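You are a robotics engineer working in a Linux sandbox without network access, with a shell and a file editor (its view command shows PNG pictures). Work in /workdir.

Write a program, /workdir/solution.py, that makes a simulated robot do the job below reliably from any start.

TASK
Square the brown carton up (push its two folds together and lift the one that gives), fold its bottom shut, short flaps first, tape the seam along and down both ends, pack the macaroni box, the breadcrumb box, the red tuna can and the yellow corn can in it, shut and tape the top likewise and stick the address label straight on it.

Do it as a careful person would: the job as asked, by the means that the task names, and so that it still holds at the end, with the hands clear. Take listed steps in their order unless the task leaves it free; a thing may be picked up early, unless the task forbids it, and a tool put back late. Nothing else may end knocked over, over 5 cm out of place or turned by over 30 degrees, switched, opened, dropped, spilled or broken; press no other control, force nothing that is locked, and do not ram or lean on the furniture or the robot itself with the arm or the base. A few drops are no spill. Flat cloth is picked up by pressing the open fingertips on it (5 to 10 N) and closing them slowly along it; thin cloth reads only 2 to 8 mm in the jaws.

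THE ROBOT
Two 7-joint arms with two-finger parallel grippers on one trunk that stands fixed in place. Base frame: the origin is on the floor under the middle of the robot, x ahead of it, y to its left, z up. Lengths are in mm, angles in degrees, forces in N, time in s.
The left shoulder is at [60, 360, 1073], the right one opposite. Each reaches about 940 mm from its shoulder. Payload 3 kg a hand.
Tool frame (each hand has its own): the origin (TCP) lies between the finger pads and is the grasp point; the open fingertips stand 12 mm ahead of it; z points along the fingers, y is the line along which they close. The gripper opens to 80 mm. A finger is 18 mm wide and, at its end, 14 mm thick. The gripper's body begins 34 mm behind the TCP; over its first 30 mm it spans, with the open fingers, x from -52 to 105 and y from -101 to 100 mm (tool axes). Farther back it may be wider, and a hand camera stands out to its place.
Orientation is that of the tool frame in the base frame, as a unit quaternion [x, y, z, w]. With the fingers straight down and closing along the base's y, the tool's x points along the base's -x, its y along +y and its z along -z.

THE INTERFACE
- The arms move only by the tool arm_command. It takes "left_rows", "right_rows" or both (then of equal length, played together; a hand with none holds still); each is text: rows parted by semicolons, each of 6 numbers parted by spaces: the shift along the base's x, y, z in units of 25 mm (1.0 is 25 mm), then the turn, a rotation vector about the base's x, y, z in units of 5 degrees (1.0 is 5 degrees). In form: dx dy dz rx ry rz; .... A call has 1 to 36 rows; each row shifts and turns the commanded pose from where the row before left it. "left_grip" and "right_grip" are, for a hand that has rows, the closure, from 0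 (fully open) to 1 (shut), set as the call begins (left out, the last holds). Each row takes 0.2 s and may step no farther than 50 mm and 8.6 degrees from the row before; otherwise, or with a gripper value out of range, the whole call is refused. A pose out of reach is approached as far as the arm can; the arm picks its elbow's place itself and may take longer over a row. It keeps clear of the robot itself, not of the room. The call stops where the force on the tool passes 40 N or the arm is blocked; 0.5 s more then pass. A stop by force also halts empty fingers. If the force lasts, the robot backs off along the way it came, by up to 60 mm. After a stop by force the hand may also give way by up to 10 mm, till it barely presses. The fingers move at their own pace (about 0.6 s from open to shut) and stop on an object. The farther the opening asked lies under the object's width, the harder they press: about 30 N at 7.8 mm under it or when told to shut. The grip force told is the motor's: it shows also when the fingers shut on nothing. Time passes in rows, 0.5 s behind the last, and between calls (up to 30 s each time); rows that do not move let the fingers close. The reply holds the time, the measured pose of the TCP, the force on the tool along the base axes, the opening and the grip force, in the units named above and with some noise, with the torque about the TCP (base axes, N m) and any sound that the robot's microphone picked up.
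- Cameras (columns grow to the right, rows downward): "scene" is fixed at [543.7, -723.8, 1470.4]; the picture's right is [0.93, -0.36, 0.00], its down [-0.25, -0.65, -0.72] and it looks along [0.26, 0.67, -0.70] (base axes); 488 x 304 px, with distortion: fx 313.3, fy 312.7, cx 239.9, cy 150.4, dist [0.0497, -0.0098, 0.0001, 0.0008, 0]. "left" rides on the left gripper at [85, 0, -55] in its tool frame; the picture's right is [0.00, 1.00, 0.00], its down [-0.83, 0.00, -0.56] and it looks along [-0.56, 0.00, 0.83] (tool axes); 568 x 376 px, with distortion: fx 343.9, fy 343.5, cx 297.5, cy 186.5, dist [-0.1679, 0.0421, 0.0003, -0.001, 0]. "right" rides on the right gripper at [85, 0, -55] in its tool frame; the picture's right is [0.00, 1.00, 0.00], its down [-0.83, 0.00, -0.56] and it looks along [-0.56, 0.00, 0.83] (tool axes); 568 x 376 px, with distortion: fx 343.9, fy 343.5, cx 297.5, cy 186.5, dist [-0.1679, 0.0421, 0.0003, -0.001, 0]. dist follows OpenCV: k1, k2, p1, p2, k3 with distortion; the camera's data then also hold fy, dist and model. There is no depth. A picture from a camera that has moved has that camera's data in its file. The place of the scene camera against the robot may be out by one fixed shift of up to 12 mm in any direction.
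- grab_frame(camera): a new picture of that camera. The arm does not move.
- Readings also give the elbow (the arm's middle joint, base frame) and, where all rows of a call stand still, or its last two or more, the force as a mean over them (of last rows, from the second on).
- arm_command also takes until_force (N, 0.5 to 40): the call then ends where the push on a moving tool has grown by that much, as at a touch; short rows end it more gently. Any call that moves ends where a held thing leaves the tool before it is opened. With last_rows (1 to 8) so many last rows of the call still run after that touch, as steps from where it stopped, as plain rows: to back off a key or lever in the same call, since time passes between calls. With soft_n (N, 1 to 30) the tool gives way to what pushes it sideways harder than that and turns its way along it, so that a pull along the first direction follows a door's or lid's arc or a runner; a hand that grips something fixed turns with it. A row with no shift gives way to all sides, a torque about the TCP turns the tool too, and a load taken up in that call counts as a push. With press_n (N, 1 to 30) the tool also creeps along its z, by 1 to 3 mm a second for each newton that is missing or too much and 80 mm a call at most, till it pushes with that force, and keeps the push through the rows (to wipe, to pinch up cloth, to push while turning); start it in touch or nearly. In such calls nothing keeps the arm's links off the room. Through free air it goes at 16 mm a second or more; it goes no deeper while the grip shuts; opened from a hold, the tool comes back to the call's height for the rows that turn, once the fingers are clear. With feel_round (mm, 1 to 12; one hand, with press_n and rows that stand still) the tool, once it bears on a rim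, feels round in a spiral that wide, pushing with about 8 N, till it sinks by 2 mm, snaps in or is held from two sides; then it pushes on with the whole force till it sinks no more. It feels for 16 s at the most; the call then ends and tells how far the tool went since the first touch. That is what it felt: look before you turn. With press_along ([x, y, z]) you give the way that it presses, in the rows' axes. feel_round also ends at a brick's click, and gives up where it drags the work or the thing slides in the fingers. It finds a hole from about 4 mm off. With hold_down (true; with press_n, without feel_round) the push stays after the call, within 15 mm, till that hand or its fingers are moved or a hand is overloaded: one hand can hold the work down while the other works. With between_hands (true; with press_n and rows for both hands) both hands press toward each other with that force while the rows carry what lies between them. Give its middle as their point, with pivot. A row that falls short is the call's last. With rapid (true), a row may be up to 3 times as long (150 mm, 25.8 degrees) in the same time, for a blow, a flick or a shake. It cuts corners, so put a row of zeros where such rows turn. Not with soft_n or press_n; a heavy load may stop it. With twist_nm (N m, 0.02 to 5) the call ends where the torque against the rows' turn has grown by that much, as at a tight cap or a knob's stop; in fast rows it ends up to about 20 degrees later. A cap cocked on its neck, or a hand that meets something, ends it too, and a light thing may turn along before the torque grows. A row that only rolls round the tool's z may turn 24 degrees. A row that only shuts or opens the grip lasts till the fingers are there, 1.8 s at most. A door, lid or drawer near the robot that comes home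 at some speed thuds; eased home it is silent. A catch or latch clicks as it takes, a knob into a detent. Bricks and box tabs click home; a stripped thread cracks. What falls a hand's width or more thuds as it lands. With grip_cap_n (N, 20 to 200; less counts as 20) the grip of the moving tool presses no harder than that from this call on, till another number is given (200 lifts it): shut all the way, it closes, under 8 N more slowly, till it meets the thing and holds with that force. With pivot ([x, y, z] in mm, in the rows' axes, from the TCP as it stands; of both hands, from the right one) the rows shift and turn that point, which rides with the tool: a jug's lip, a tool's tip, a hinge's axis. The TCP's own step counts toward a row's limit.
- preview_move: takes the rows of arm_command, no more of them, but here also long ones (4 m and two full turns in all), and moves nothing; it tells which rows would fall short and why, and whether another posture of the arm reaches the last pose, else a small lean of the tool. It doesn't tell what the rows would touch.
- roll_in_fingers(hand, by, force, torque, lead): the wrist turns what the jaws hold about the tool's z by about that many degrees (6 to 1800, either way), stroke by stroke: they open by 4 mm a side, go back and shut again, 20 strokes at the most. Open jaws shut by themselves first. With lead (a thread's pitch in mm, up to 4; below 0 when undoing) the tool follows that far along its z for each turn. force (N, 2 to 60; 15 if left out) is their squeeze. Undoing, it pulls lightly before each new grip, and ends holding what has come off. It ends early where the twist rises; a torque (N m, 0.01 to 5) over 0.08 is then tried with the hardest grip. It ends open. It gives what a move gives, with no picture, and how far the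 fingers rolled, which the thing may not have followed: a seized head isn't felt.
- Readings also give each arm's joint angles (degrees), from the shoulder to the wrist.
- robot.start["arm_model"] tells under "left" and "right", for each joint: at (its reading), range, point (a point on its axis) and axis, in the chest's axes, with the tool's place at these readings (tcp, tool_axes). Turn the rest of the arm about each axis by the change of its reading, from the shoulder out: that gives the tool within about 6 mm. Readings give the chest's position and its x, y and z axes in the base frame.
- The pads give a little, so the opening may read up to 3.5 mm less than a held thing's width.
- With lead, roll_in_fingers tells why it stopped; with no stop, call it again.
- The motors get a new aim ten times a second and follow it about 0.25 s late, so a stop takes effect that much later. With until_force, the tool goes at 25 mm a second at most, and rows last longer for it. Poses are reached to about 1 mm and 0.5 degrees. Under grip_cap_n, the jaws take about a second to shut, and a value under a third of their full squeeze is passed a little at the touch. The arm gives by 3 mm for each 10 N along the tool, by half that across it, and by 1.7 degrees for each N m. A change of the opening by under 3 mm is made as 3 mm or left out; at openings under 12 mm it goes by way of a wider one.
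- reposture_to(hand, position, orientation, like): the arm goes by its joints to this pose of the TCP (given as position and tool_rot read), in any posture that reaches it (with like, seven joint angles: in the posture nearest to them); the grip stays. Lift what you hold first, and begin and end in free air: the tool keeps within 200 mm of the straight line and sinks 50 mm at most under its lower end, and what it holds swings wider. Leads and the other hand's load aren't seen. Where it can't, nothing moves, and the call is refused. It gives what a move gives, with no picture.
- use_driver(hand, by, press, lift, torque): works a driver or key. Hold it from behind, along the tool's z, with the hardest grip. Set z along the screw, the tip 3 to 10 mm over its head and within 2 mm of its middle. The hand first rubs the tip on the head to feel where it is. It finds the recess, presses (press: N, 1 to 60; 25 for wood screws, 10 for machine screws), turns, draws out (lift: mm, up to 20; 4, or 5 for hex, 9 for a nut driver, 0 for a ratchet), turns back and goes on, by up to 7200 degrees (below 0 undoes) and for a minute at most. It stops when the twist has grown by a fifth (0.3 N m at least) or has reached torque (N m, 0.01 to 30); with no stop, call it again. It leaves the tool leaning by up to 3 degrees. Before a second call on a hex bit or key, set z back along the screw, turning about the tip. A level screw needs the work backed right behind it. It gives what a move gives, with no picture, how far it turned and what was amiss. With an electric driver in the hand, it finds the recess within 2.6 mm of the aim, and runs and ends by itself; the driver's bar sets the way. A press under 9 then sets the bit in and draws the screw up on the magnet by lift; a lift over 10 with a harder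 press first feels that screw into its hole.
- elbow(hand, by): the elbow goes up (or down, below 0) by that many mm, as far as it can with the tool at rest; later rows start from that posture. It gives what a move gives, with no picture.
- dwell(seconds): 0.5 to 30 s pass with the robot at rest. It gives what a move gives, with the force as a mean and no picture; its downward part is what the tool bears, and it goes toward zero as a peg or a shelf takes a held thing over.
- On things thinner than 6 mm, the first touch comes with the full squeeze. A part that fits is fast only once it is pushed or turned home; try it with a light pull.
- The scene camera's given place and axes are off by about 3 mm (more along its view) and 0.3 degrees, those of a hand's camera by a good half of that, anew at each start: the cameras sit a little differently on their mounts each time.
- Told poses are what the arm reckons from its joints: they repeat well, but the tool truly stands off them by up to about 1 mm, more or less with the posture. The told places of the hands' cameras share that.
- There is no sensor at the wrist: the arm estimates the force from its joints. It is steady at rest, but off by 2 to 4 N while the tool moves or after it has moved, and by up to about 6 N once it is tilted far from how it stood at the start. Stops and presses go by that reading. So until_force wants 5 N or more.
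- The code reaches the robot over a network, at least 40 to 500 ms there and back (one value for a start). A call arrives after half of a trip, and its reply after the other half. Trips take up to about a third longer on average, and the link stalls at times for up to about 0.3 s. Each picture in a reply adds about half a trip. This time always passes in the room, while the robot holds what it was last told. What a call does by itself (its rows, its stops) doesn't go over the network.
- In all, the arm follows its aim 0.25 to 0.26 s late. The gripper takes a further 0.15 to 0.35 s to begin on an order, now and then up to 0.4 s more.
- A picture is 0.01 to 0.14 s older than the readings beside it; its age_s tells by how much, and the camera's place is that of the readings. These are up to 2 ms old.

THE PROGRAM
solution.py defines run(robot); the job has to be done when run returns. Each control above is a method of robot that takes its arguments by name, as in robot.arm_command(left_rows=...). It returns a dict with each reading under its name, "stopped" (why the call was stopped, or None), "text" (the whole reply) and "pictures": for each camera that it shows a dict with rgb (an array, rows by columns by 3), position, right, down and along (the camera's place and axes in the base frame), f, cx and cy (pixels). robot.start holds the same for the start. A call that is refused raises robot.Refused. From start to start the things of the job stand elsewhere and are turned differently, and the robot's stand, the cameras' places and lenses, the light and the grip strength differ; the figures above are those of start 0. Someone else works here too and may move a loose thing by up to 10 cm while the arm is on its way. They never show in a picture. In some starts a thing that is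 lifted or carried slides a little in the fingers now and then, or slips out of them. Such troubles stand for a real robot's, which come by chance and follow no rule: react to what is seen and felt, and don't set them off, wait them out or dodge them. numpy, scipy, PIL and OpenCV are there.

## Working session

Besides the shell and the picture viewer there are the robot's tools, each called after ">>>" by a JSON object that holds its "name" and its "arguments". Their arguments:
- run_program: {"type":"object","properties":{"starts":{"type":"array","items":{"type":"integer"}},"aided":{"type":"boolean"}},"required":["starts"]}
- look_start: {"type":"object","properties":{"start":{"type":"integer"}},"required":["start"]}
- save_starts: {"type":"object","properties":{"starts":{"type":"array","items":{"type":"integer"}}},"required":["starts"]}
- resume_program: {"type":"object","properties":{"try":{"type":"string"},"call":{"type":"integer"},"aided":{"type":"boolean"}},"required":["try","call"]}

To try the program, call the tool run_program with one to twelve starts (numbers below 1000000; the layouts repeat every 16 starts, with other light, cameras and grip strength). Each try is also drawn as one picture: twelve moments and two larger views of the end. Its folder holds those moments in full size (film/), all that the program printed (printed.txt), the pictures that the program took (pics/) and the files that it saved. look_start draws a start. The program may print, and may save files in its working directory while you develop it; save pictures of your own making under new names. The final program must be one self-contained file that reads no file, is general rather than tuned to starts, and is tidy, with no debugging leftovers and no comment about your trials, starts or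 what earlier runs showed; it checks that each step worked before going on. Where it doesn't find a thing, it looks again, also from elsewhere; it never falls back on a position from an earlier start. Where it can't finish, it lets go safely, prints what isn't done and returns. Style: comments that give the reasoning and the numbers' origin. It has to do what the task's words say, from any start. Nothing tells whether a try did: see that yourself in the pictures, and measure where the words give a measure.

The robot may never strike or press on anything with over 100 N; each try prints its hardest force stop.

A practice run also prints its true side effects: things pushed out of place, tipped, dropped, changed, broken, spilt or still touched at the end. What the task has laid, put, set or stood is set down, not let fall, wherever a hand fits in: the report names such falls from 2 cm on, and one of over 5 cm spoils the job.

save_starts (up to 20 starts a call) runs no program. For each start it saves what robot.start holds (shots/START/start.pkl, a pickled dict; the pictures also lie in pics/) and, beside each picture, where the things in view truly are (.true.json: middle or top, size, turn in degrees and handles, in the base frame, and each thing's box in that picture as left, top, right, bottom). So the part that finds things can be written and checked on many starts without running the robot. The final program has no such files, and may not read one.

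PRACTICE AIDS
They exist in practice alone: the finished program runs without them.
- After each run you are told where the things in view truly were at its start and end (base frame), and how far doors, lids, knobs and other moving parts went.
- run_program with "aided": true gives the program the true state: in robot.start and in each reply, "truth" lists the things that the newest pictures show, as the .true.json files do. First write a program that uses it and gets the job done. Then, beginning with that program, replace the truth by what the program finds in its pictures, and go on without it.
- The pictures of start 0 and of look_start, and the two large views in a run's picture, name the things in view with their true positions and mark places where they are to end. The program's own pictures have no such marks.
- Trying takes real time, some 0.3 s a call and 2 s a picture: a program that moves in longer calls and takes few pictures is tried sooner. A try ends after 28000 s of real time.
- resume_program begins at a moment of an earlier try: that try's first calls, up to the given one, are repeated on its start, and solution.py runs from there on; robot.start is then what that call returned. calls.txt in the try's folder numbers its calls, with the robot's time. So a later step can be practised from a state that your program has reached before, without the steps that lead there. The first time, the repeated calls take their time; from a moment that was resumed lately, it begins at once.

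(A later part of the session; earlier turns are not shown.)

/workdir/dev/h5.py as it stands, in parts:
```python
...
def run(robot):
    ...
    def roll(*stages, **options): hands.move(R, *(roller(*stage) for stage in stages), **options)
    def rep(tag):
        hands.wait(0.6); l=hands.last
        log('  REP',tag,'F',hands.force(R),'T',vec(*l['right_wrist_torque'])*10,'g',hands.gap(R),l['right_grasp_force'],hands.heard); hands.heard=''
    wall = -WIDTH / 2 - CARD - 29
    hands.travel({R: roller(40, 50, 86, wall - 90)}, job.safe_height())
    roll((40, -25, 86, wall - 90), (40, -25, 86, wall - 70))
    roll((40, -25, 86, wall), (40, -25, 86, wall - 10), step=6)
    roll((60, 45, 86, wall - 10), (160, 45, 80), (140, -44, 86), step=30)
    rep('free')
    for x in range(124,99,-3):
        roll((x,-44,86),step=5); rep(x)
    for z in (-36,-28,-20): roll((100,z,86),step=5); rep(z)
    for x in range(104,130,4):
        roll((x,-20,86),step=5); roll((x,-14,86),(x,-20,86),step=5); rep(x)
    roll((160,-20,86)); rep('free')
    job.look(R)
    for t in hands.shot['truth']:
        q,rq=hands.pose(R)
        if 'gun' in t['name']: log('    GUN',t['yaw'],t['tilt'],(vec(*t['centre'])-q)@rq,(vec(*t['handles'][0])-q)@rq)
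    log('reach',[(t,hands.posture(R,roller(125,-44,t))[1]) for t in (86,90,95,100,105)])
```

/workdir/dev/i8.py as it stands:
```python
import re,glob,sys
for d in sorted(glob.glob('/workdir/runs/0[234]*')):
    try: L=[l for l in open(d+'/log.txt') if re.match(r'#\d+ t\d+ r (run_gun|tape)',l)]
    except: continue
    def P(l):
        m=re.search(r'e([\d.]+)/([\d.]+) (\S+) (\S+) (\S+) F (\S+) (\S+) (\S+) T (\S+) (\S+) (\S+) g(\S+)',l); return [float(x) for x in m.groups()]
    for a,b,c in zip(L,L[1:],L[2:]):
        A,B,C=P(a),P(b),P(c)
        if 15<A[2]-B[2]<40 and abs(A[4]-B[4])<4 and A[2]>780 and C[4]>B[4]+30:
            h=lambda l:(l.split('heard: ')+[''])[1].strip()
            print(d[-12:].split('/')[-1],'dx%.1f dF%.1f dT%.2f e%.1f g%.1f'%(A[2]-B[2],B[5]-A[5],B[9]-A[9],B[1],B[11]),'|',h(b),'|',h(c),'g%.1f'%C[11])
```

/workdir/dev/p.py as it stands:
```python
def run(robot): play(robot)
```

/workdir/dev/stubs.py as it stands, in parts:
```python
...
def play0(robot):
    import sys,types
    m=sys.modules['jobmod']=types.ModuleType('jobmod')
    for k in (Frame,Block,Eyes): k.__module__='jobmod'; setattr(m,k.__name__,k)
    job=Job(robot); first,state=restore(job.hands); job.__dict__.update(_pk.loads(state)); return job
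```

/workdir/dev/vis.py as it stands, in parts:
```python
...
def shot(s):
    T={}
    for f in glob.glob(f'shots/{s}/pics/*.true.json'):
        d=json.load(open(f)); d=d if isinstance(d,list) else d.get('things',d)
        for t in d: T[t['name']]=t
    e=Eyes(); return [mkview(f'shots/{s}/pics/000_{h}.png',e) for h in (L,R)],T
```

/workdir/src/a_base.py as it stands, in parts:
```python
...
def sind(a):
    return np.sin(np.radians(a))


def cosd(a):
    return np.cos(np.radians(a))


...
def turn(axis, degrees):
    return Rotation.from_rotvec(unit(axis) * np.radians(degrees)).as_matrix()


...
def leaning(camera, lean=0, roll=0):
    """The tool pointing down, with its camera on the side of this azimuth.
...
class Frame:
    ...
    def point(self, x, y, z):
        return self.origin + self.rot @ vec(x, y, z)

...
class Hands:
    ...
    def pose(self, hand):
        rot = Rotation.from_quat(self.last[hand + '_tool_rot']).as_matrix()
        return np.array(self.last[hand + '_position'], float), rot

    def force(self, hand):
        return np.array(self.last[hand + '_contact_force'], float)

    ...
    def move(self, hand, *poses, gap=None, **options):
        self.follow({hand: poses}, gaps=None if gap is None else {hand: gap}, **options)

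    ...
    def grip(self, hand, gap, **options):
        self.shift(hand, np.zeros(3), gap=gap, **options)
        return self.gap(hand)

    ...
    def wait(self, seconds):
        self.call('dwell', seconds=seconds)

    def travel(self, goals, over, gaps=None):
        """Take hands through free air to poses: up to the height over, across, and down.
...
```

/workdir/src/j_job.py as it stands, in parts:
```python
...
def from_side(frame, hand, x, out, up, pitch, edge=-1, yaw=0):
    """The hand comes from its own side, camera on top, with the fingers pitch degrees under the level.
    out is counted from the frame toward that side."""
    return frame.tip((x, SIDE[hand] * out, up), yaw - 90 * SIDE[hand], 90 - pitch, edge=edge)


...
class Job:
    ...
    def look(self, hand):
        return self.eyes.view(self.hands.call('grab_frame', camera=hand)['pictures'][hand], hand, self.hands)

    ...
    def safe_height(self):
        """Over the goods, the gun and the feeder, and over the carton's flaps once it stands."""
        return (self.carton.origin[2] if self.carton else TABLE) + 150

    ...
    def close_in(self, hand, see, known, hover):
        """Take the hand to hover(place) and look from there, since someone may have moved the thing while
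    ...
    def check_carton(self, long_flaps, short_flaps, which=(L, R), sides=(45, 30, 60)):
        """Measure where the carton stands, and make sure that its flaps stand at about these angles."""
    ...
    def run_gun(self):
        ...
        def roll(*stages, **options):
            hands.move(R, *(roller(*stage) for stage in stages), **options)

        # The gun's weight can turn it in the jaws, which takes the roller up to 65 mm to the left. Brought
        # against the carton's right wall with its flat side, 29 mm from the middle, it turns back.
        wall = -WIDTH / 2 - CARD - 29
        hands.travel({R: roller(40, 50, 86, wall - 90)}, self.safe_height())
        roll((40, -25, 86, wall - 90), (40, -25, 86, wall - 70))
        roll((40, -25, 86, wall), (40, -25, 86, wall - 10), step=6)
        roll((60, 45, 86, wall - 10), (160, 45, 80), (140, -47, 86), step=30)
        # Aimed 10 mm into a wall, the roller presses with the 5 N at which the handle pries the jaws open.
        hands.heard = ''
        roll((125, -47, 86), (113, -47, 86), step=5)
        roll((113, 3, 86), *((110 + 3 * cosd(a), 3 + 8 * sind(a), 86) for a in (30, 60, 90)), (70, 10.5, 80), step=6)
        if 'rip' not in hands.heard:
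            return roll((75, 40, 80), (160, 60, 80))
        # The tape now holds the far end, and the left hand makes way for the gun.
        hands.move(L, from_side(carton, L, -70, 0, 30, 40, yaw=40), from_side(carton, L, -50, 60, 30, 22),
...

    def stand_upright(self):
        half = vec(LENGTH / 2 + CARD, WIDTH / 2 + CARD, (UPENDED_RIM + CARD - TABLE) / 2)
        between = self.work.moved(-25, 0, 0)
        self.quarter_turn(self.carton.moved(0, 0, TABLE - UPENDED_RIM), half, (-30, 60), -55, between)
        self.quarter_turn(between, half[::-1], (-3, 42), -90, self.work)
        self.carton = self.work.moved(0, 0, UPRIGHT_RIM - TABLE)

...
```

```bash
cd /workdir && python3 - <<'E'
p='src/j_job.py'; s=open(p).read()
a=s.index("        roll((60, 45, 86, wall - 10), (160"); b=s.index("    def stand_upright")
s=s[:a]+'''        roll((60, 45, 86, wall - 10), (160, 45, 80), (140, -44, 86), step=30)
        # Pushed against the wall, the handle pries the jaws open at 3 to 6 N. The press only stays that
        # high while they keep giving, so the roller is aimed ever deeper.
        hands.heard = ''
        roll((125, -44, 86), (112, -44, 86), step=5)
        roll((101, 3, 86), (98, 11, 86), (70, 10.5, 80), step=6)
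        if 'rip' not in hands.heard:
            return roll((75, 40, 80), (160, 60, 80))
        # The tape now holds the far end, and the left hand makes way for the gun.
        hands.move(L, from_side(carton, L, -70, 0, 30, 40, yaw=40), from_side(carton, L, -50, 60, 30, 22),
                   from_side(carton, L, -10, 55, 20, 22), gap=80)
        hands.move(L, from_side(carton, L, -10, 55, -8, 22), step=6)
        roll((-20, 10, 70), (-104, 9, 45), step=12)
        # Round the near corner the roller keeps its distance, or it would stay on top. With the handle
        # level, the wall then pushes along it and doesn't pry.
        roll(*((-111 - 19 * sind(a), 1 + 9 * cosd(a), 45 - a / 4) for a in (20, 45, 70, 90)),
             (-129, -8, 12), (-117, -14, 5), (-117, -46, 5), step=6, swing=4)
        # Drawn away, the tape tears off.
        roll((-150, -46, 15), (-205, -40, 45), (-205, 100, 60), step=20)

'''+s[b:]
open(p,'w').write(s)
E
sed -i 's/^WIDE *=.*//' dev/dry.py; python3 dev/dry.py 4 5 2>&1 | tail -8; dev/b p.py
```

```text
layout 4  t846 338 64 cpu6 work [ 668. -194.] shif tuna >[676.   4.]; shif corn >[586.   4.]; slide [-55.  52.] y0 ; shif brea >[ 828. -349.]; shif maca >[ 828. -349.]
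     make_room/shift_goods:233 left near tuna can 3 [676.   1. 781.]
     make_room/shift_goods:233 right near macaroni box 4 [ 829. -346.  779.]
layout 5  t852 340 65 cpu7 work [ 668. -175.] shif tuna >[721.  68.]; slide [-55.   2.] y0 ; pull brea >[ 874. -292.]; shif brea >[ 828. -320.]; pull maca >[ 873. -156.]; shif maca >[ 828. -320.]
     make_room/slide_goods:278 right near macaroni box -2 [ 871. -153.  799.]
```

>>> {"name": "run_program", "arguments": {"starts": [21,22,18,19], "aided": true}}

```text
start 21: the program ran to its end; ended at 1173 s after 462 calls; force stops 0; side effects: kit carton back top is still touched; kit carton front top is still touched; picture: runs/046_start21/film.png
truly, at the start (base frame, mm): brown carton middle [723.0, -225.0, 752.0], turned -90.0 degrees; macaroni box middle [919.0, -110.0, 770.0], turned 51.0 degrees; brown carton inside top [678.0, -225.0, 828.0], turned -90.0 degrees; breadcrumb box middle [939.0, -292.0, 767.0], turned -68.0 degrees; red tuna can middle [752.0, 11.0, 769.0], turned -93.0 degrees; yellow corn can middle [634.0, 60.0, 771.0], turned 133.0 degrees; address label middle [848.0, 45.0, 825.0], turned -90.0 degrees; label feeder middle [874.0, 45.0, 787.0], turned -90.0 degrees; brown carton back bottom flap middle [634.0, -375.0, 761.0], turned to 0.0 degrees (shut 90.0, open 0.0); brown carton front bottom flap middle [634.0, -225.0, 752.0], turned to 0.0 degrees (shut 90.0, open 0.0); brown carton left bottom flap middle [638.0, -190.0, 758.0], turned to 0.0 degrees (shut 90.0, open 0.0); brown carton back wall middle [723.0, -375.0, 761.0], turned to 178.0 degrees (shut 90.0, open 0.0); brown carton left wall middle [723.0, -190.0, 758.0], turned to 2.0 degrees (shut 90.0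, open 0.0)
truly, at the end (base frame, mm): brown carton middle [655.0, -254.0, 802.0], turned 179.0 degrees; address label middle [848.0, 45.0, 825.0], turned -90.0 degrees; brown carton right top flap middle [580.0, -175.0, 849.0], turned to 89.9 degrees (shut 90.0, open 0.0); brown carton right wall middle [542.0, -175.0, 802.0], turned to 87.5 degrees (shut 90.0, open 0.0); brown carton back top flap middle [651.0, -139.0, 853.0], turned to 90.2 degrees (shut 90.0, open 0.0); brown carton front top flap middle [656.0, -216.0, 853.0], turned to 90.2 degrees (shut 90.0, open 0.0); brown carton back wall middle [652.0, -101.0, 802.0], turned to 92.5 degrees (shut 90.0, open 0.0); brown carton left top flap middle [727.0, -181.0, 849.0], turned to 89.9 degrees (shut 90.0, open 0.0); brown carton left wall middle [765.0, -180.0, 802.0], turned to 87.5 degrees (shut 90.0, open 0.0); red tape gun middle [759.0, -594.0, 779.0], turned 9.0 degrees; label feeder middle [874.0, 45.0, 787.0], turned -90.0 degrees; leaflet middle [1094.0, -320.0, 883.0], turned -90.0 degrees
truly, parts that move: brown carton back bottom flap turns from 90 (shut) to 0 (open) degrees: 0 at the start, -61.9 to 90.3 on the way, 90 at the end; brown carton front bottom flap turns from 90 (shut) to 0 (open) degrees: 0 at the start, -62.1 to 90.3 on the way, 90 at the end; brown carton left bottom flap turns from 90 (shut) to 0 (open) degrees: 0 at the start, 0 to 127.4 on the way, 89.7 at the end; brown carton back wall turns from 90 (shut) to 0 (open) degrees: 178 at the start, 45 to 178 on the way, 92.5 at the end; brown carton left wall turns from 90 (shut) to 0 (open) degrees: 2 at the start, 2 to 135 on the way, 87.5 at the end; brown carton back top flap turns from 90 (shut) to 0 (open) degrees: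 0 at the start, -82.4 to 90.3 on the way, 90.2 at the end; brown carton left top flap turns from 90 (shut) to 0 (open) degrees: 0 at the start, 0 to 125.8 on the way, 89.9 at the end; brown carton front top flap turns from 90 (shut) to 0 (open) degrees: 0 at the start, -82.5 to 90.3 on the way, 90.2 at the end
FAILED tape the top the tape would not go on

start 22: the program ran to its end; ended at 268 s after 169 calls; force stops 0; side effects: none; picture: runs/046_start22/film.png
truly, at the start (base frame, mm): brown carton middle [661.0, -131.0, 752.0], turned -73.0 degrees; macaroni box middle [926.0, -165.0, 770.0], turned 75.0 degrees; brown carton inside top [618.0, -144.0, 828.0], turned -73.0 degrees; breadcrumb box middle [920.0, -310.0, 767.0], turned 9.0 degrees; red tuna can middle [783.0, 64.0, 769.0], turned -161.0 degrees; yellow corn can middle [700.0, 169.0, 771.0], turned -120.0 degrees; address label middle [888.0, 78.0, 825.0], turned -92.0 degrees; brown carton back bottom flap middle [619.0, -300.0, 761.0], turned to 0.0 degrees (shut 90.0, open 0.0); brown carton right bottom flap middle [632.0, -333.0, 754.0], turned to -0.0 degrees (shut 90.0, open 0.0); brown carton front bottom flap middle [576.0, -157.0, 752.0], turned to 0.0 degrees (shut 90.0, open 0.0); brown carton left bottom flap middle [570.0, -122.0, 758.0], turned to 0.0 degrees (shut 90.0, open 0.0); brown carton back wall middle [704.0, -275.0, 761.0], turned to 178.0 degrees (shut 90.0, open 0.0); brown carton right wall middle [714.0, -309.0, 754.0], turned to 2.0 degrees (shut 90.0, open 0.0); label feeder middle [914.0, 77.0, 787.0], turned -92.0 degrees; brown carton left wall middle [651.0, -98.0, 758.0], turned to 2.0 degrees (shut 90.0, open 0.0); brown carton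 left top flap middle [732.0, -73.0, 758.0], turned to 0.0 degrees (shut 90.0, open 0.0)
truly, at the end (base frame, mm): brown carton middle [664.0, -117.0, 752.0], turned -87.0 degrees; macaroni box middle [919.0, -168.0, 770.0], turned 77.0 degrees; brown carton inside top [620.0, -119.0, 828.0], turned -87.0 degrees; breadcrumb box middle [826.0, -275.0, 767.0], turned 90.0 degrees; red tuna can middle [783.0, 64.0, 769.0], turned -161.0 degrees; yellow corn can middle [700.0, 169.0, 771.0], turned -120.0 degrees; address label middle [888.0, 78.0, 825.0], turned -92.0 degrees; brown carton right bottom flap middle [588.0, -305.0, 754.0], turned to -0.0 degrees (shut 90.0, open 0.0); brown carton back bottom flap middle [582.0, -270.0, 761.0], turned to 0.0 degrees (shut 90.0, open 0.0); brown carton right wall middle [673.0, -302.0, 754.0], turned to 2.0 degrees (shut 90.0, open 0.0); brown carton back wall middle [671.0, -266.0, 761.0], turned to 178.0 degrees (shut 90.0, open 0.0); red tape gun middle [755.0, -496.0, 779.0], turned 13.0 degrees; brown carton right top flap middle [757.0, -298.0, 754.0], turned to -0.0 degrees (shut 90.0, open 0.0); brown carton left bottom flap middle [578.0, -85.0, 758.0], turned to 0.0 degrees (shut 90.0, open 0.0); brown carton back top flap middle [760.0, -263.0, 761.0], turned to 0.0 degrees (shut 90.0, open 0.0); brown carton front bottom flap middle [576.0, -121.0, 752.0], turned to 0.1 degrees (shut 90.0, open 0.0)
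truly, parts that move: brown carton back bottom flap turns from 90 (shut) to 0 (open) degrees: 0 at the start, 0 to 0 on the way, 0 at the end; brown carton right bottom flap turns from 90 (shut) to 0 (open) degrees: -0 at the start, -0 to -0 on the way, -0 at the end; brown carton front bottom flap turns from 90 (shut) to 0 (open) degrees: 0 at the start, 0 to 0.1 on the way, 0.1 at the end; brown carton left bottom flap turns from 90 (shut) to 0 (open) degrees: 0 at the start, 0 to 0 on the way, 0 at the end; brown carton back wall turns from 90 (shut) to 0 (open) degrees: 178 at the start, 178 to 178 on the way, 178 at the end; brown carton right wall turns from 90 (shut) to 0 (open) degrees: 2 at the start, 2 to 2 on the way, 2 at the end; brown carton left wall turns from 90 (shut) to 0 (open) degrees: 2 at the start, 2 to 2 on the way, 2 at the end; brown carton left top flap turns from 90 (shut) to 0 (open) degrees: 0 at the start, 0 to 0 on the way, 0 at the end
FAILED make room for the carton found no way to move the macaroni box

start 18: the program ran to its end; ended at 894 s after 332 calls; force stops 0; side effects: none; picture: runs/046_start18/film.png
truly, at the start (base frame, mm): brown carton middle [688.0, -141.0, 752.0], turned -74.0 degrees; macaroni box middle [721.0, 25.0, 770.0], turned 3.0 degrees; brown carton inside top [646.0, -154.0, 828.0], turned -74.0 degrees; breadcrumb box middle [924.0, -220.0, 767.0], turned 150.0 degrees; red tuna can middle [631.0, 215.0, 769.0], turned 33.0 degrees; yellow corn can middle [762.0, 115.0, 771.0], turned -27.0 degrees; address label middle [879.0, 50.0, 825.0], turned -105.0 degrees; brown carton back bottom flap middle [646.0, -310.0, 761.0], turned to 0.0 degrees (shut 90.0, open 0.0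); brown carton front bottom flap middle [603.0, -166.0, 752.0], turned to 0.0 degrees (shut 90.0, open 0.0); brown carton left bottom flap middle [597.0, -131.0, 758.0], turned to 0.0 degrees (shut 90.0, open 0.0); brown carton back wall middle [731.0, -285.0, 761.0], turned to 178.0 degrees (shut 90.0, open 0.0); brown carton left wall middle [678.0, -107.0, 758.0], turned to 2.0 degrees (shut 90.0, open 0.0); brown carton back top flap middle [816.0, -260.0, 761.0], turned to 0.0 degrees (shut 90.0, open 0.0); brown carton front top flap middle [774.0, -116.0, 752.0], turned to 0.0 degrees (shut 90.0, open 0.0); brown carton left top flap middle [760.0, -83.0, 758.0], turned to 0.0 degrees (shut 90.0, open 0.0); label feeder middle [904.0, 43.0, 787.0], turned -105.0 degrees
truly, at the end (base frame, mm): brown carton middle [696.0, -216.0, 802.0], turned -180.0 degrees; address label middle [692.0, -105.0, 855.0], turned -90.0 degrees; brown carton right top flap middle [619.0, -138.0, 849.0], turned to 89.9 degrees (shut 90.0, open 0.0); brown carton back top flap middle [689.0, -101.0, 853.0], turned to 90.2 degrees (shut 90.0, open 0.0); brown carton front top flap middle [696.0, -178.0, 853.0], turned to 90.2 degrees (shut 90.0, open 0.0); brown carton back wall middle [689.0, -63.0, 802.0], turned to 92.5 degrees (shut 90.0, open 0.0); brown carton right wall middle [581.0, -140.0, 802.0], turned to 87.5 degrees (shut 90.0, open 0.0); brown carton left top flap middle [766.0, -140.0, 849.0], turned to 89.9 degrees (shut 90.0, open 0.0); brown carton left wall middle [804.0, -139.0, 802.0], turned to 87.5 degrees (shut 90.0, open 0.0)
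truly, parts that move: brown carton back bottom flap turns from 90 (shut) to 0 (open) degrees: 0 at the start, -62.8 to 90.3 on the way, 90 at the end; brown carton front bottom flap turns from 90 (shut) to 0 (open) degrees: 0 at the start, -63.5 to 90.3 on the way, 90 at the end; brown carton left bottom flap turns from 90 (shut) to 0 (open) degrees: 0 at the start, 0 to 125.2 on the way, 89.7 at the end; brown carton back wall turns from 90 (shut) to 0 (open) degrees: 178 at the start, 45 to 178 on the way, 92.5 at the end; brown carton left wall turns from 90 (shut) to 0 (open) degrees: 2 at the start, 2 to 135 on the way, 87.5 at the end; brown carton back top flap turns from 90 (shut) to 0 (open) degrees: 0 at the start, -81.8 to 90.3 on the way, 90.2 at the end; brown carton front top flap turns from 90 (shut) to 0 (open) degrees: 0 at the start, -82.3 to 90.3 on the way, 90.2 at the end; brown carton left top flap turns from 90 (shut) to 0 (open) degrees: 0 at the start, 0 to 124.3 on the way, 89.9 at the end

start 19: the program ran to its end; ended at 907 s after 364 calls; force stops 0; side effects: none; picture: runs/046_start19/film.png
truly, at the start (base frame, mm): brown carton middle [723.0, -25.0, 752.0], turned -90.0 degrees; macaroni box middle [893.0, 37.0, 770.0], turned 79.0 degrees; brown carton inside top [678.0, -25.0, 828.0], turned -90.0 degrees; breadcrumb box middle [928.0, -194.0, 767.0], turned -89.0 degrees; red tuna can middle [689.0, 276.0, 769.0], turned 143.0 degrees; yellow corn can middle [588.0, 251.0, 771.0], turned 16.0 degrees; address label middle [848.0, 245.0, 825.0], turned -90.0 degrees; brown carton back bottom flap middle [634.0, -175.0, 761.0], turned to 0.0 degrees (shut 90.0, open 0.0); brown carton back wall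 middle [723.0, -175.0, 761.0], turned to 178.0 degrees (shut 90.0, open 0.0); brown carton front bottom flap middle [634.0, -25.0, 752.0], turned to 0.0 degrees (shut 90.0, open 0.0); red tape gun middle [747.0, -396.0, 779.0], turned 10.0 degrees; brown carton back top flap middle [812.0, -175.0, 761.0], turned to 0.0 degrees (shut 90.0, open 0.0); brown carton left bottom flap middle [638.0, 10.0, 758.0], turned to 0.0 degrees (shut 90.0, open 0.0); brown carton left wall middle [723.0, 10.0, 758.0], turned to 2.0 degrees (shut 90.0, open 0.0); label feeder middle [874.0, 245.0, 787.0], turned -90.0 degrees; brown carton front top flap middle [812.0, -25.0, 752.0], turned to 0.0 degrees (shut 90.0, open 0.0)
truly, at the end (base frame, mm): brown carton middle [659.0, -101.0, 802.0], turned 179.0 degrees; address label middle [656.0, 8.0, 855.0], turned -91.0 degrees; brown carton right top flap middle [583.0, -22.0, 849.0], turned to 89.9 degrees (shut 90.0, open 0.0); brown carton back top flap middle [654.0, 14.0, 853.0], turned to 90.2 degrees (shut 90.0, open 0.0); brown carton front top flap middle [660.0, -63.0, 853.0], turned to 90.2 degrees (shut 90.0, open 0.0); brown carton right wall middle [545.0, -23.0, 802.0], turned to 87.5 degrees (shut 90.0, open 0.0); brown carton back wall middle [654.0, 53.0, 802.0], turned to 92.5 degrees (shut 90.0, open 0.0); brown carton left top flap middle [731.0, -26.0, 849.0], turned to 89.9 degrees (shut 90.0, open 0.0); brown carton back bottom flap middle [654.0, 14.0, 752.0], turned to 90.0 degrees (shut 90.0, open 0.0); brown carton left wall middle [769.0, -25.0, 802.0], turned to 87.5 degrees (shut 90.0, open 0.0)
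truly, parts that move: brown carton back bottom flap turns from 90 (shut) to 0 (open) degrees: 0 at the start, -62.8 to 90.3 on the way, 90 at the end; brown carton back wall turns from 90 (shut) to 0 (open) degrees: 178 at the start, 45 to 178 on the way, 92.5 at the end; brown carton front bottom flap turns from 90 (shut) to 0 (open) degrees: 0 at the start, -62.8 to 90.3 on the way, 90 at the end; brown carton back top flap turns from 90 (shut) to 0 (open) degrees: 0 at the start, -83.3 to 90.3 on the way, 90.2 at the end; brown carton left bottom flap turns from 90 (shut) to 0 (open) degrees: 0 at the start, 0 to 125.3 on the way, 89.7 at the end; brown carton left wall turns from 90 (shut) to 0 (open) degrees: 2 at the start, 2 to 135 on the way, 87.5 at the end; brown carton front top flap turns from 90 (shut) to 0 (open) degrees: 0 at the start, -82.2 to 90.3 on the way, 90.2 at the end; brown carton right bottom flap turns from 90 (shut) to 0 (open) degrees: -0 at the start, -1.1 to 125.2 on the way, 89.7 at the end
```

```bash
cd /workdir; grep -E "r run_gun|STEP (6|14)" runs/046_start21/log.txt | sed 's/ q [-0-9 ]*/ /; s/run_gun://' | awk '/STEP/ || /:?(1438|1439|144[0-9])/' | grep -E "STEP|heard|g2[2-9]\.[1-9]|g2[3-9]" | cut -c1-130; echo; python3 dev/i8.py | tail -9
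```

```text
STEP 6 tape the bottom
#156 t388 r 1438 e1.2/0.9 803.1 -178.5 1073.6 F 4.0 1.2 -3.8 T -0.27 -0.31 0.28 g22.7 heard: rip
#157 t392 r 1439 e2.9/0.8 740.0 -178.4 1131.2 F 1.3 2.1 4.4 T -0.28 -0.19 0.40 g25.1 heard: rip
#160 t403 r 1446 e1.6/0.4 455.7 -186.9 1092.8 F 1.7 -0.4 0.5 T -0.47 -0.05 0.48 g23.0 heard: rip, rip, rip, rip
#162 t412 r 1449 e2.7/1.0 366.1 -189.5 930.6 F -4.2 -0.8 -2.9 T -0.41 0.63 0.35 g23.2 
STEP 14 tape the top
#360 t876 r 1438 e1.4/0.9 786.4 -183.4 1000.8 F 4.2 0.0 -5.0 T -0.35 -0.51 0.40 g22.7 
#361 t881 r 1439 e2.7/0.6 723.9 -181.7 1058.6 F 2.3 0.1 2.2 T -0.16 -0.04 0.43 g22.0 heard: rip, rip
#364 t890 r 1446 e1.4/0.3 439.9 -174.5 1020.8 F 1.3 1.7 -0.5 T -0.45 0.05 0.42 g22.3 heard: rip, rip, rip, rip
#366 t899 r 1449 e1.7/0.9 349.5 -170.9 858.8 F -5.7 0.2 -3.7 T -0.38 0.75 0.27 g23.9 heard: rip
#397 t987 r 1438 e2.0/1.0 787.6 -183.7 1000.8 F 3.6 0.5 -5.1 T -0.35 -0.42 0.20 g22.5 
#398 t992 r 1439 e2.8/0.2 724.6 -181.5 1058.7 F 0.3 0.7 3.7 T -0.29 0.22 0.23 g22.0 heard: rip, rip
#401 t1001 r 1446 e1.0/0.4 440.5 -174.5 1020.5 F 0.7 0.1 0.0 T -0.33 -0.12 0.31 g22.4 heard: rip, rip, rip, rip
#403 t1010 r 1449 e1.3/1.0 350.6 -171.0 858.7 F -4.8 -0.4 -2.1 T -0.63 0.74 0.31 g23.9 heard: rip
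#435 t1096 r 1438 e1.6/1.2 787.4 -184.2 1000.2 F 4.2 0.0 -2.9 T -0.41 -0.40 0.28 g22.5 
#436 t1101 r 1439 e2.8/0.3 724.4 -180.7 1058.7 F 2.2 1.7 3.8 T -0.32 0.19 0.39 g22.0 heard: rip, rip
#439 t1110 r 1446 e0.4/0.3 440.3 -174.2 1020.6 F 1.3 2.4 -0.7 T -0.34 -0.04 0.28 g22.4 heard: rip, rip, rip, rip
#441 t1119 r 1449 e2.3/1.0 349.9 -171.8 858.9 F -4.8 0.1 -2.7 T -0.55 0.79 0.35 g23.7 heard: rip

042_start4 dx25.7 dF4.5 dT-0.74 e1.3 g22.4 |  | rip, rip g22.0
046_start18 dx27.0 dF4.1 dT-1.00 e1.6 g22.3 | rip | rip, rip, rip g22.0
046_start18 dx26.9 dF3.8 dT-0.84 e1.7 g22.5 | rip | rip, rip, rip g22.0
046_start19 dx26.6 dF5.7 dT-1.02 e1.9 g22.1 | rip | rip, rip, rip g21.9
046_start19 dx26.4 dF6.5 dT-1.05 e1.7 g22.3 | rip | rip, rip, rip g21.9
046_start21 dx26.7 dF3.3 dT-0.56 e0.9 g22.7 | rip | rip g25.1
046_start21 dx27.5 dF3.5 dT-0.78 e0.9 g22.7 |  | rip, rip g22.0
046_start21 dx27.2 dF2.5 dT-0.62 e1.0 g22.5 |  | rip, rip g22.0
046_start21 dx27.1 dF4.6 dT-0.67 e1.2 g22.5 |  | rip, rip g22.0
```

```bash
cd /workdir && W=125 dev/s 046_start22 | grep -vE "pic (left|right)|travel_al|from_abov" | tail -62 | head -52
```

```text
#99 t128 r slide_fla:1150 e1.1/0 665 -193 799 F 0 0 -0 g80 
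SEE flat [ 666 -192 750. ] y2 q0.98/1.00/599 ERR [-1 -0 0. ] -0.6
SEE goods maca [ 924 -166 750. ] y75 q0.98/1.00/49 ERR [-1 -1 0. ] 0.3
SEE goods brea [ 916 -311 750. ] y8 q1.00/1.00/56 ERR [-3 -1 0. ] -1.0
SEE goods tuna [781 63 750. ] y8 q0.96/0.98/53 ERR [-1 -0 0. ] 0.0
SEE goods corn [697 168 750. ] y-294 q1.00/1.00/33 ERR [-2 -0 0. ] 0.0
SEE gun [ 666 -532 779. ] y13 q0.99/0.99/106 ERR [-1 0 0. ] 0.1
SEE label [829 79 825. ] y-2 q0.98/0.98/65 ERR [-1 -0 0. ] -0.1
SEE goods brea [ 922. -309 750. ] y8 q0.99/1.00/121 ERR [2. 0 0. ] -0.6
#105 t139 r pick:971 e1.8/0 905 -316 812 F -0 0 1 g66 
#106 t141 r pick:972 e0.8/0 918 -311 779 F -0 0 1 g66 
#107 t143 r pick:972 e0.8/0 919 -311 779 F -0 0 0 g50 
#108 t144 r pick:974 e1.5/0 888 -323 860 F 0 0 -0 g50 
#110 t154 r shift_goo:1010 e2.0/0 826 -279 804 F 0 0 -1 g50 
#111 t155 r shift_goo:1010 e0.7/0 826 -277 779 F -1 0 3 g50 
#112 t156 r shift_goo:1010 e0.6/0 826 -277 779 F 0 1 0 g64 
#113 t158 r shift_goo:1012 e1.0/0 832 -305 842 F 1 -0 0 g64 
SEE flat [ 666 -192 750. ] y2 q0.94/1.00/598 ERR [-1 -0 0. ] -0.6
SEE goods maca [ 923 -166 750. ] y75 q0.96/1.00/52 ERR [-2 -1 0. ] 0.2
SEE goods brea [ 827 -275 750. ] y91 q0.99/1.00/79 ERR [ 1 -0 0. ] 1.7
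SEE goods tuna [781 63 750. ] y7 q0.98/0.98/50 ERR [-1 -0 0. ] 0.0
SEE goods corn [697 168 750. ] y-323 q1.00/1.00/33 ERR [-2 -0 0. ] 0.0
SEE gun [ 665 -532. 779. ] y12 q0.98/0.99/106 ERR [-2 1. 0. ] -0.1
SEE label [829 79 825. ] y-2 q0.97/0.98/63 ERR [-1 -0 0. ] -0.1
SEE goods maca [ 926 -164 750. ] y74 q1.00/1.00/125 ERR [0 0 0. ] -0.8
#119 t170 r slide_goo:1053 e2.4/0 919 -167 815 F -0 -0 0 g0 
#120 t173 r slide_goo:1055 e2.6/0 854 -153 797 F 0 -0 0 g0 
#121 t175 r slide_goo:1059 e2.7/0 805 -163 872 F -0 -0 -0 g0 
#122 t176 r slide_goo:1060 e2.6/0 805 -163 872 F -0 -0 0 g80 
SEE goods maca [ 929 -167 750. ] y74 q1.00/1.00/119 ERR [0 0 0. ] -0.3
SEE goods maca [ 927 -168 750. ] y74 q1.00/1.00/47 ERR [-1 -0 0. ] -0.1
SEE goods maca [ 929 -167. 750. ] y74 q1.00/1.00/124 ERR [0 1. 0. ] -0.3
#129 t191 r slide_goo:1053 e0.9/0 923 -168 816 F -1 -0 0 g0 
#130 t194 r slide_goo:1055 e0.3/0 859 -153 798 F 0 0 0 g0 
#131 t196 r slide_goo:1059 e1.3/0 811 -163 873 F -0 1 0 g0 
#132 t197 r slide_goo:1060 e0.8/0 811 -164 874 F -0 1 0 g79 
SEE goods maca [ 924 -167 750. ] y73 q1.00/1.00/119 ERR [1 0 0. ] -0.1
SEE goods maca [ 921 -168 750. ] y74 q0.94/1.00/50 ERR [-1 -0 0. ] 0.2
SEE goods maca [ 923 -167 750. ] y73 q1.00/1.00/125 ERR [0 0 0. ] -0.1
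#139 t212 r slide_goo:1053 e0.5/0 917 -167 816 F -2 0 0 g0 
#140 t216 r slide_goo:1055 e0.7/0 852 -153 799 F -0 0 -0 g0 
#141 t217 r slide_goo:1059 e1.1/0 803 -163 873 F 0 0 0 g0 
#142 t218 r slide_goo:1060 e0.7/0 804 -163 874 F -0 -0 0 g80 
SEE goods maca [ 923 -168. 750. ] y76 q1.00/1.00/119 ERR [0 1. 0. ] 0.1
SEE goods maca [ 921 -169 750. ] y76 q1.00/1.00/50 ERR [-1 -0 0. ] 0.7
SEE goods maca [ 923 -167 750. ] y76 q1.00/1.00/125 ERR [0 1 0. ] 0.2
#149 t233 r slide_goo:1053 e0.9/0 917 -169 817 F -0 0 1 g0 
#150 t237 r slide_goo:1055 e0.6/0 852 -154 799 F -0 -0 0 g0 
#151 t239 r slide_goo:1059 e0.9/0 803 -164 874 F -0 -0 1 g0 
#152 t240 r slide_goo:1060 e0.6/0 803 -164 874 F -0 0 1 g80 
SEE goods maca [ 916 -167. 750. ] y77 q1.00/1.00/118 ERR [0 1. 0. ] 0.0
SEE goods maca [ 914 -168 750. ] y76 q0.98/1.00/56 ERR [-1 -0 0. ] -0.3
```

```bash
cd /workdir && grep -hE "slide_goo:1055|slide_fla:1148|slide_fla:1149" runs/046_start{21,19,18}/log.txt | sed 's/ q [-0-9 ]*/ /' | cut -c1-120; grep -E "^#162 " runs/046_start21/log.txt | cut -c1-150
cat > dev/h7.py <<'E'
# braced grasp: force against depth
def run(robot):
    job=play0(robot); hands=job.hands
    job.check_carton(90, 90, [R], sides=(90, 75, 45)); carton=job.carton
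    def rep(tag):
        hands.wait(0.6); l=hands.last
        log('  REP',tag,'F',hands.force(R),'T',vec(*l['right_wrist_torque'])*10,'g',hands.gap(R),hands.heard); hands.heard=''
    def gun(tag):
        job.look(R); q,rq=hands.pose(R)
        for t in hands.shot['truth']:
            if 'gun' in t['name']: log('    GUN',tag,t['yaw'],t['tilt'],t['handles'][0],(vec(*t['centre'])-q)@rq,(vec(*t['handles'][0])-q)@rq)
    for lean,g in ((16,55),(16,64),(0,66)):
        def on_handle(gun,x,up,lean=lean): return gun.point(x,0,up),leaning(gun.yaw+180,-lean)
        job.gun=G=job.close_in(R,see_gun,job.gun,lambda gun:on_handle(gun,48,100,0))
        gun('lying')
        hands.move(R,on_handle(G,50,40),gap=44); hands.move(R,on_handle(G,50,0),step=10); rep('down')
        hands.move(R,on_handle(G,g,0),gap=30,step=4); rep('slid'); hands.grip(R,0); rep('shut'); gun('shut')
        hands.move(R,on_handle(G,g,150),step=25); gun('lifted')
        def roller(x, up, tilt, y=0, twist=0):
            rot = carton.rot @ turn(Y, tilt - 90) @ leaning(90, 90)
            return carton.point(x, y, up) - rot @ vec(g-236, -34, 0), turn(carton.rot@Y,twist) @ rot @ turn(Y,-lean)
        def roll(*stages, **options): hands.move(R, *(roller(*stage) for stage in stages), **options)
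        hands.travel({R: roller(160,45,80)}, job.safe_height()); roll((140,-42,86),step=30); gun('hanging'); rep('free')
        roll((118,-42,86),step=5); rep(118)
        for tw in (2,4,7,10,14,18):
            roll((118,-42,86,0,tw),swing=2); rep('twist %d'%tw)
        roll((118,-42,86),(140,-42,86),swing=3); rep('free'); gun('after')
        roll((160,45,80),(165,110,70),step=30)
        hands.put(R,on_handle(G,g,0),job.safe_height(),40); hands.move(R,on_handle(G,50,0),on_handle(G,50,100))
E
dev/b h7.py 46_21 s6
```

```text
#21 t31 r slide_fla:1148 e5.9/0.7 666.6 -297.5 774.2 F 2.0 -5.5 9.5 T 0.07 0.30 0.11 g79.9 
#29 t48 r slide_goo:1055 e5.7/0.5 863.9 -296.2 798.1 F 1.3 0.1 9.5 T 0.01 -0.15 0.04 g0.0 
#49 t93 r slide_goo:1055 e5.5/0.8 866.8 -159.5 804.1 F 2.1 4.0 7.6 T -0.07 0.12 -0.14 g0.0 
#59 t115 r slide_goo:1055 e5.0/0.5 872.0 -176.9 803.8 F -1.3 1.3 6.7 T 0.01 0.02 -0.06 g0.0 
#8 t13 r slide_fla:1148 e5.7/0.2 668.5 -98.7 774.7 F 2.3 -1.1 9.3 T -0.40 0.25 0.16 g80.0 
#17 t26 r slide_fla:1148 e5.6/0.7 668.6 -98.1 774.7 F 2.1 -0.9 9.3 T -0.15 0.30 0.18 g80.0 
#30 t58 r slide_goo:1055 e5.8/0.3 854.2 -215.5 798.6 F 4.3 1.1 8.2 T -0.28 0.48 -0.18 g0.0 
#37 t67 r slide_goo:1055 e6.1/0.6 841.8 -228.3 798.5 F 4.4 3.4 12.6 T -0.35 0.34 -0.08 g0.0 
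#58 t111 l slide_goo:1055 e5.8/0.4 852.3 -19.2 804.5 F -0.4 0.5 7.0 T -0.09 0.08 0.08 g0.0 
#8 t15 r slide_fla:1148 e5.3/0.5 671.3 -202.3 774.6 F 0.1 -4.1 10.9 T 0.03 -0.08 -0.06 g79.9 
#17 t30 r slide_fla:1148 e5.3/0.3 671.9 -202.0 774.7 F -2.1 -3.6 10.4 T -0.18 -0.11 -0.06 g79.9 
#52 t101 r slide_fla:1148 e5.3/0.4 671.8 -185.7 774.8 F -2.1 -2.7 9.9 T -0.03 -0.11 -0.04 g79.9 
#162 t412 r run_gun:1449 e2.7/1.0 366.1 -189.5 930.6 F -4.2 -0.8 -2.9 T -0.41 0.63 0.35 g23.2 q -14 9 7 158 80 91 -71 
046_start21 MARK s6 call 143 real 290
```

>>> {"name": "resume_program", "arguments": {"try": "046_start21", "call": 143, "aided": true}}

```text
start 21: the program ran to its end; ended at 526 s after 119 calls; force stops 0; side effects: kit carton back bottom is still touched; kit carton front bottom is still touched; picture: runs/047_start21/film.png
truly, at the start (base frame, mm): brown carton middle [723.0, -225.0, 752.0], turned -90.0 degrees; macaroni box middle [919.0, -110.0, 770.0], turned 51.0 degrees; brown carton inside top [678.0, -225.0, 828.0], turned -90.0 degrees; breadcrumb box middle [939.0, -292.0, 767.0], turned -68.0 degrees; red tuna can middle [752.0, 11.0, 769.0], turned -93.0 degrees; yellow corn can middle [634.0, 60.0, 771.0], turned 133.0 degrees; address label middle [848.0, 45.0, 825.0], turned -90.0 degrees; label feeder middle [874.0, 45.0, 787.0], turned -90.0 degrees; brown carton back bottom flap middle [634.0, -375.0, 761.0], turned to 0.0 degrees (shut 90.0, open 0.0); brown carton front bottom flap middle [634.0, -225.0, 752.0], turned to 0.0 degrees (shut 90.0, open 0.0); brown carton left bottom flap middle [638.0, -190.0, 758.0], turned to 0.0 degrees (shut 90.0, open 0.0); brown carton back wall middle [723.0, -375.0, 761.0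], turned to 178.0 degrees (shut 90.0, open 0.0); brown carton left wall middle [723.0, -190.0, 758.0], turned to 2.0 degrees (shut 90.0, open 0.0)
truly, at the end (base frame, mm): brown carton middle [669.0, -257.0, 876.0], turned 2.0 degrees; macaroni box middle [828.0, -321.0, 804.0], turned 91.0 degrees; brown carton inside top [666.0, -181.0, 921.0], turned 2.0 degrees; breadcrumb box middle [826.0, -321.0, 767.0], turned 90.0 degrees; red tuna can middle [718.0, 63.0, 769.0], turned -123.0 degrees; yellow corn can middle [634.0, 60.0, 771.0], turned 133.0 degrees; address label middle [848.0, 45.0, 825.0], turned -90.0 degrees; brown carton left wall middle [558.0, -185.0, 876.0], turned to 87.5 degrees (shut 90.0, open 0.0); brown carton back bottom flap middle [671.0, -142.0, 929.0], turned to 86.6 degrees (shut 90.0, open 0.0); brown carton front bottom flap middle [668.0, -219.0, 929.0], turned to 87.3 degrees (shut 90.0, open 0.0); red tape gun middle [773.0, -593.0, 779.0], turned 9.0 degrees; brown carton left top flap middle [558.0, -185.0, 792.0], turned to -0.0 degrees (shut 90.0, open 0.0); brown carton front top flap middle [669.0, -256.0, 788.0], turned to 1.4 degrees (shut 90.0, open 0.0); wooden linen tray middle [803.0, -858.0, 767.0], turned -90.0 degrees; label feeder middle [874.0, 45.0, 787.0], turned -90.0 degrees
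truly, parts that move: brown carton back bottom flap turns from 90 (shut) to 0 (open) degrees: 0 at the start, -61.9 to 90.3 on the way, 86.6 at the end; brown carton front bottom flap turns from 90 (shut) to 0 (open) degrees: 0 at the start, -62.1 to 90.3 on the way, 87.3 at the end; brown carton left bottom flap turns from 90 (shut) to 0 (open) degrees: 0 at the start, 0 to 127.4 on the way, 89.6 at the end; brown carton back wall turns from 90 (shut) to 0 (open) degrees: 178 at the start, 45 to 178 on the way, 92.5 at the end; brown carton left wall turns from 90 (shut) to 0 (open) degrees: 2 at the start, 2 to 135 on the way, 87.5 at the end; brown carton back top flap turns from 90 (shut) to 0 (open) degrees: 0 at the start, -1.1 to 2.1 on the way, 0.6 at the end; brown carton left top flap turns from 90 (shut) to 0 (open) degrees: 0 at the start, 0 to 0 on the way, -0 at the end; brown carton front top flap turns from 90 (shut) to 0 (open) degrees: 0 at the start, 0 to 3.8 on the way, 1.4 at the end
```

```bash
cd /workdir && grep -E "REP|GUN|Error|Stopped" $(ls -d runs/*_start21 | tail -1)/log.txt | cut -c1-125
```

```text
    GUN lying 10.0 0 [658.0, -630.0, 779.0] [-48.8  15.7 100.2] [44.7 -2.5 99.8]
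  REP down F [-0.1 -0.6  0.6] T [-0.5 -0.6  0.4] g 44.0 
  REP slid F [-0.3 -0.5  0.2] T [-0.2 -0.9  1.3] g 30.0 
  REP shut F [-1.1  0.   2.9] T [-0.6  1.3  1. ] g 22.0 
    GUN shut 10.0 0 [657.0, -628.0, 779.0] [-38.4  18.8  10.6] [ 51.2   0.7 -14.9]
    GUN lifted 10.0 3 [656.0, -628.0, 931.0] [-38.   18.1  13. ] [ 50.3   1.2 -16.7]
    GUN hanging 31.0 92 [826.0, -178.0, 1122.0] [-37.3  16.7  14.2] [ 51.5  -0.6 -15.6]
  REP free F [-0.1  2.2 -3.9] T [-4.3  2.8  2.3] g 22.0 
  REP 118 F [ 4.3  1.7 -4.7] T [-1.6 -4.3  3.2] g 22.1 
  REP twist 2 F [ 4.1  0.3 -4.9] T [-2.6 -4.7  1.8] g 22.8 
  REP twist 4 F [ 3.5  0.2 -4.3] T [-2.1 -5.8  1.7] g 23.4 heard: rip
  REP twist 7 F [ 4.4  1.7 -3.8] T [-3.8 -5.9  1.7] g 24.6 
  REP twist 10 F [ 4.6 -0.5 -4.6] T [-2.8 -6.7  1.6] g 25.6 
  REP twist 14 F [ 5.4  1.1 -4.6] T [-3.4 -6.   3.1] g 27.3 
  REP twist 18 F [ 5.5  0.9 -3.6] T [-4.3 -6.7  3. ] g 29.1 
  REP free F [ 0.1 -0.5 -3.6] T [-4.9  1.3  2.1] g 22.0 
    GUN after -23.0 88 [827.0, -175.0, 1115.0] [-45.4  17.2  12.2] [ 46.   -0.7 -11.5]
    GUN lying 10.0 0 [665.0, -628.0, 779.0] [-55.3  18.6  99.8] [38.   1.  99.5]
  REP down F [1.3 1.  0.9] T [-1.5  2.  -0.6] g 44.0 heard: snap
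  REP slid F [ 0.4 -0.5  1.4] T [-0.5  1.5 -0.5] g 30.0 
  REP shut F [ 0.  -1.   1.7] T [-0.2 -0.4  0.9] g 22.0 
    GUN shut 10.0 0 [665.0, -628.0, 779.0] [-30.1  19.1   9. ] [ 59.3   1.3 -17.6]
    GUN lifted 10.0 2 [665.0, -629.0, 932.0] [-29.4  18.3   9.8] [ 59.    0.2 -20. ]
    GUN hanging 30.0 92 [827.0, -178.0, 1121.0] [-29.4  16.2  11.5] [ 59.3  -0.3 -17.9]
  REP free F [ 0.6 -0.2 -4.6] T [-3.5  1.3  2.9] g 22.0 
  REP 118 F [ 3.6  1.2 -4.8] T [-2.9 -5.3  1.3] g 22.1 
  REP twist 2 F [ 3.6  1.2 -5.3] T [-3.3 -5.3  1.6] g 22.7 heard: rip
  REP twist 4 F [ 4.2  1.1 -4.5] T [-3.3 -5.2  1.5] g 23.2 
  REP twist 7 F [ 4.7  1.9 -4.7] T [-3.6 -7.1  0.4] g 24.2 
  REP twist 10 F [ 5.3  2.9 -4.8] T [-1.7 -7.5  1.8] g 25.3 
  REP twist 14 F [ 5.8  3.2 -3.9] T [-2.2 -7.3  2.7] g 26.9 
  REP twist 18 F [ 7.2  3.1 -4.3] T [-3.  -9.3  4.2] g 28.6 
  REP free F [-0.6  1.  -5.3] T [-2.   1.   2.1] g 22.0 
    GUN after -63.0 82 [828.0, -168.0, 1113.0] [-37.5  17.    7.4] [54.6  0.  -6.4]
    GUN lying 9.0 0 [674.0, -627.0, 779.0] [-56.2  18.3 100.6] [ 37.1   0.7 100.1]
  REP down F [ 1.2 -0.9  0.9] T [ 0.9  1.  -0.4] g 44.0 heard: snap
  REP slid F [ 0.4 -0.4 -0.9] T [-0.2  1.  -0.4] g 30.0 
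  REP shut F [ 0.6  0.  -1.2] T [ 0.2  0.9 -0.5] g 22.0 
    GUN shut 9.0 0 [674.0, -626.0, 779.0] [-30.4  18.5  -1.1] [63.5  1.1 -0.9]
    GUN lifted 9.0 7 [674.0, -627.0, 937.0] [-29.7  17.9   2.6] [63.3  0.2 -8.7]
    GUN hanging 79.0 106 [827.0, -195.0, 1120.0] [-27.7  17.3   9.5] [ 61.7  -0.4 -17.9]
  REP free F [ 2.2  0.6 -4.6] T [-3.7  1.6  5. ] g 22.0 
  REP 118 F [ 5.4 -0.4 -4.2] T [-2.8 -5.4  1.2] g 22.3 
  REP twist 2 F [ 4.6 -0.6 -4.6] T [-2.8 -5.6  0.7] g 23.0 
  REP twist 4 F [ 4.6  0.5 -4.3] T [-3.9 -5.6  1.4] g 23.4 
  REP twist 7 F [ 6.2  1.1 -4.9] T [-2.4 -6.   3.3] g 24.4 
  REP twist 10 F [ 6.   1.3 -4.5] T [-3.  -5.9  3.5] g 25.5 
  REP twist 14 F [ 5.9 -0.2 -4.3] T [-3.8 -6.6  2.4] g 27.0 heard: rip
  REP twist 18 F [ 6.8  0.3 -4.7] T [ -3.8 -10.4   1.1] g 28.4 
  REP free F [ 1.5 -0.4 -5.1] T [-2.9  1.7  5.3] g 22.0 
    GUN after 53.0 95 [827.0, -180.0, 1113.0] [-37.7  17.1   5.7] [55.7 -0.7 -3. ]
```

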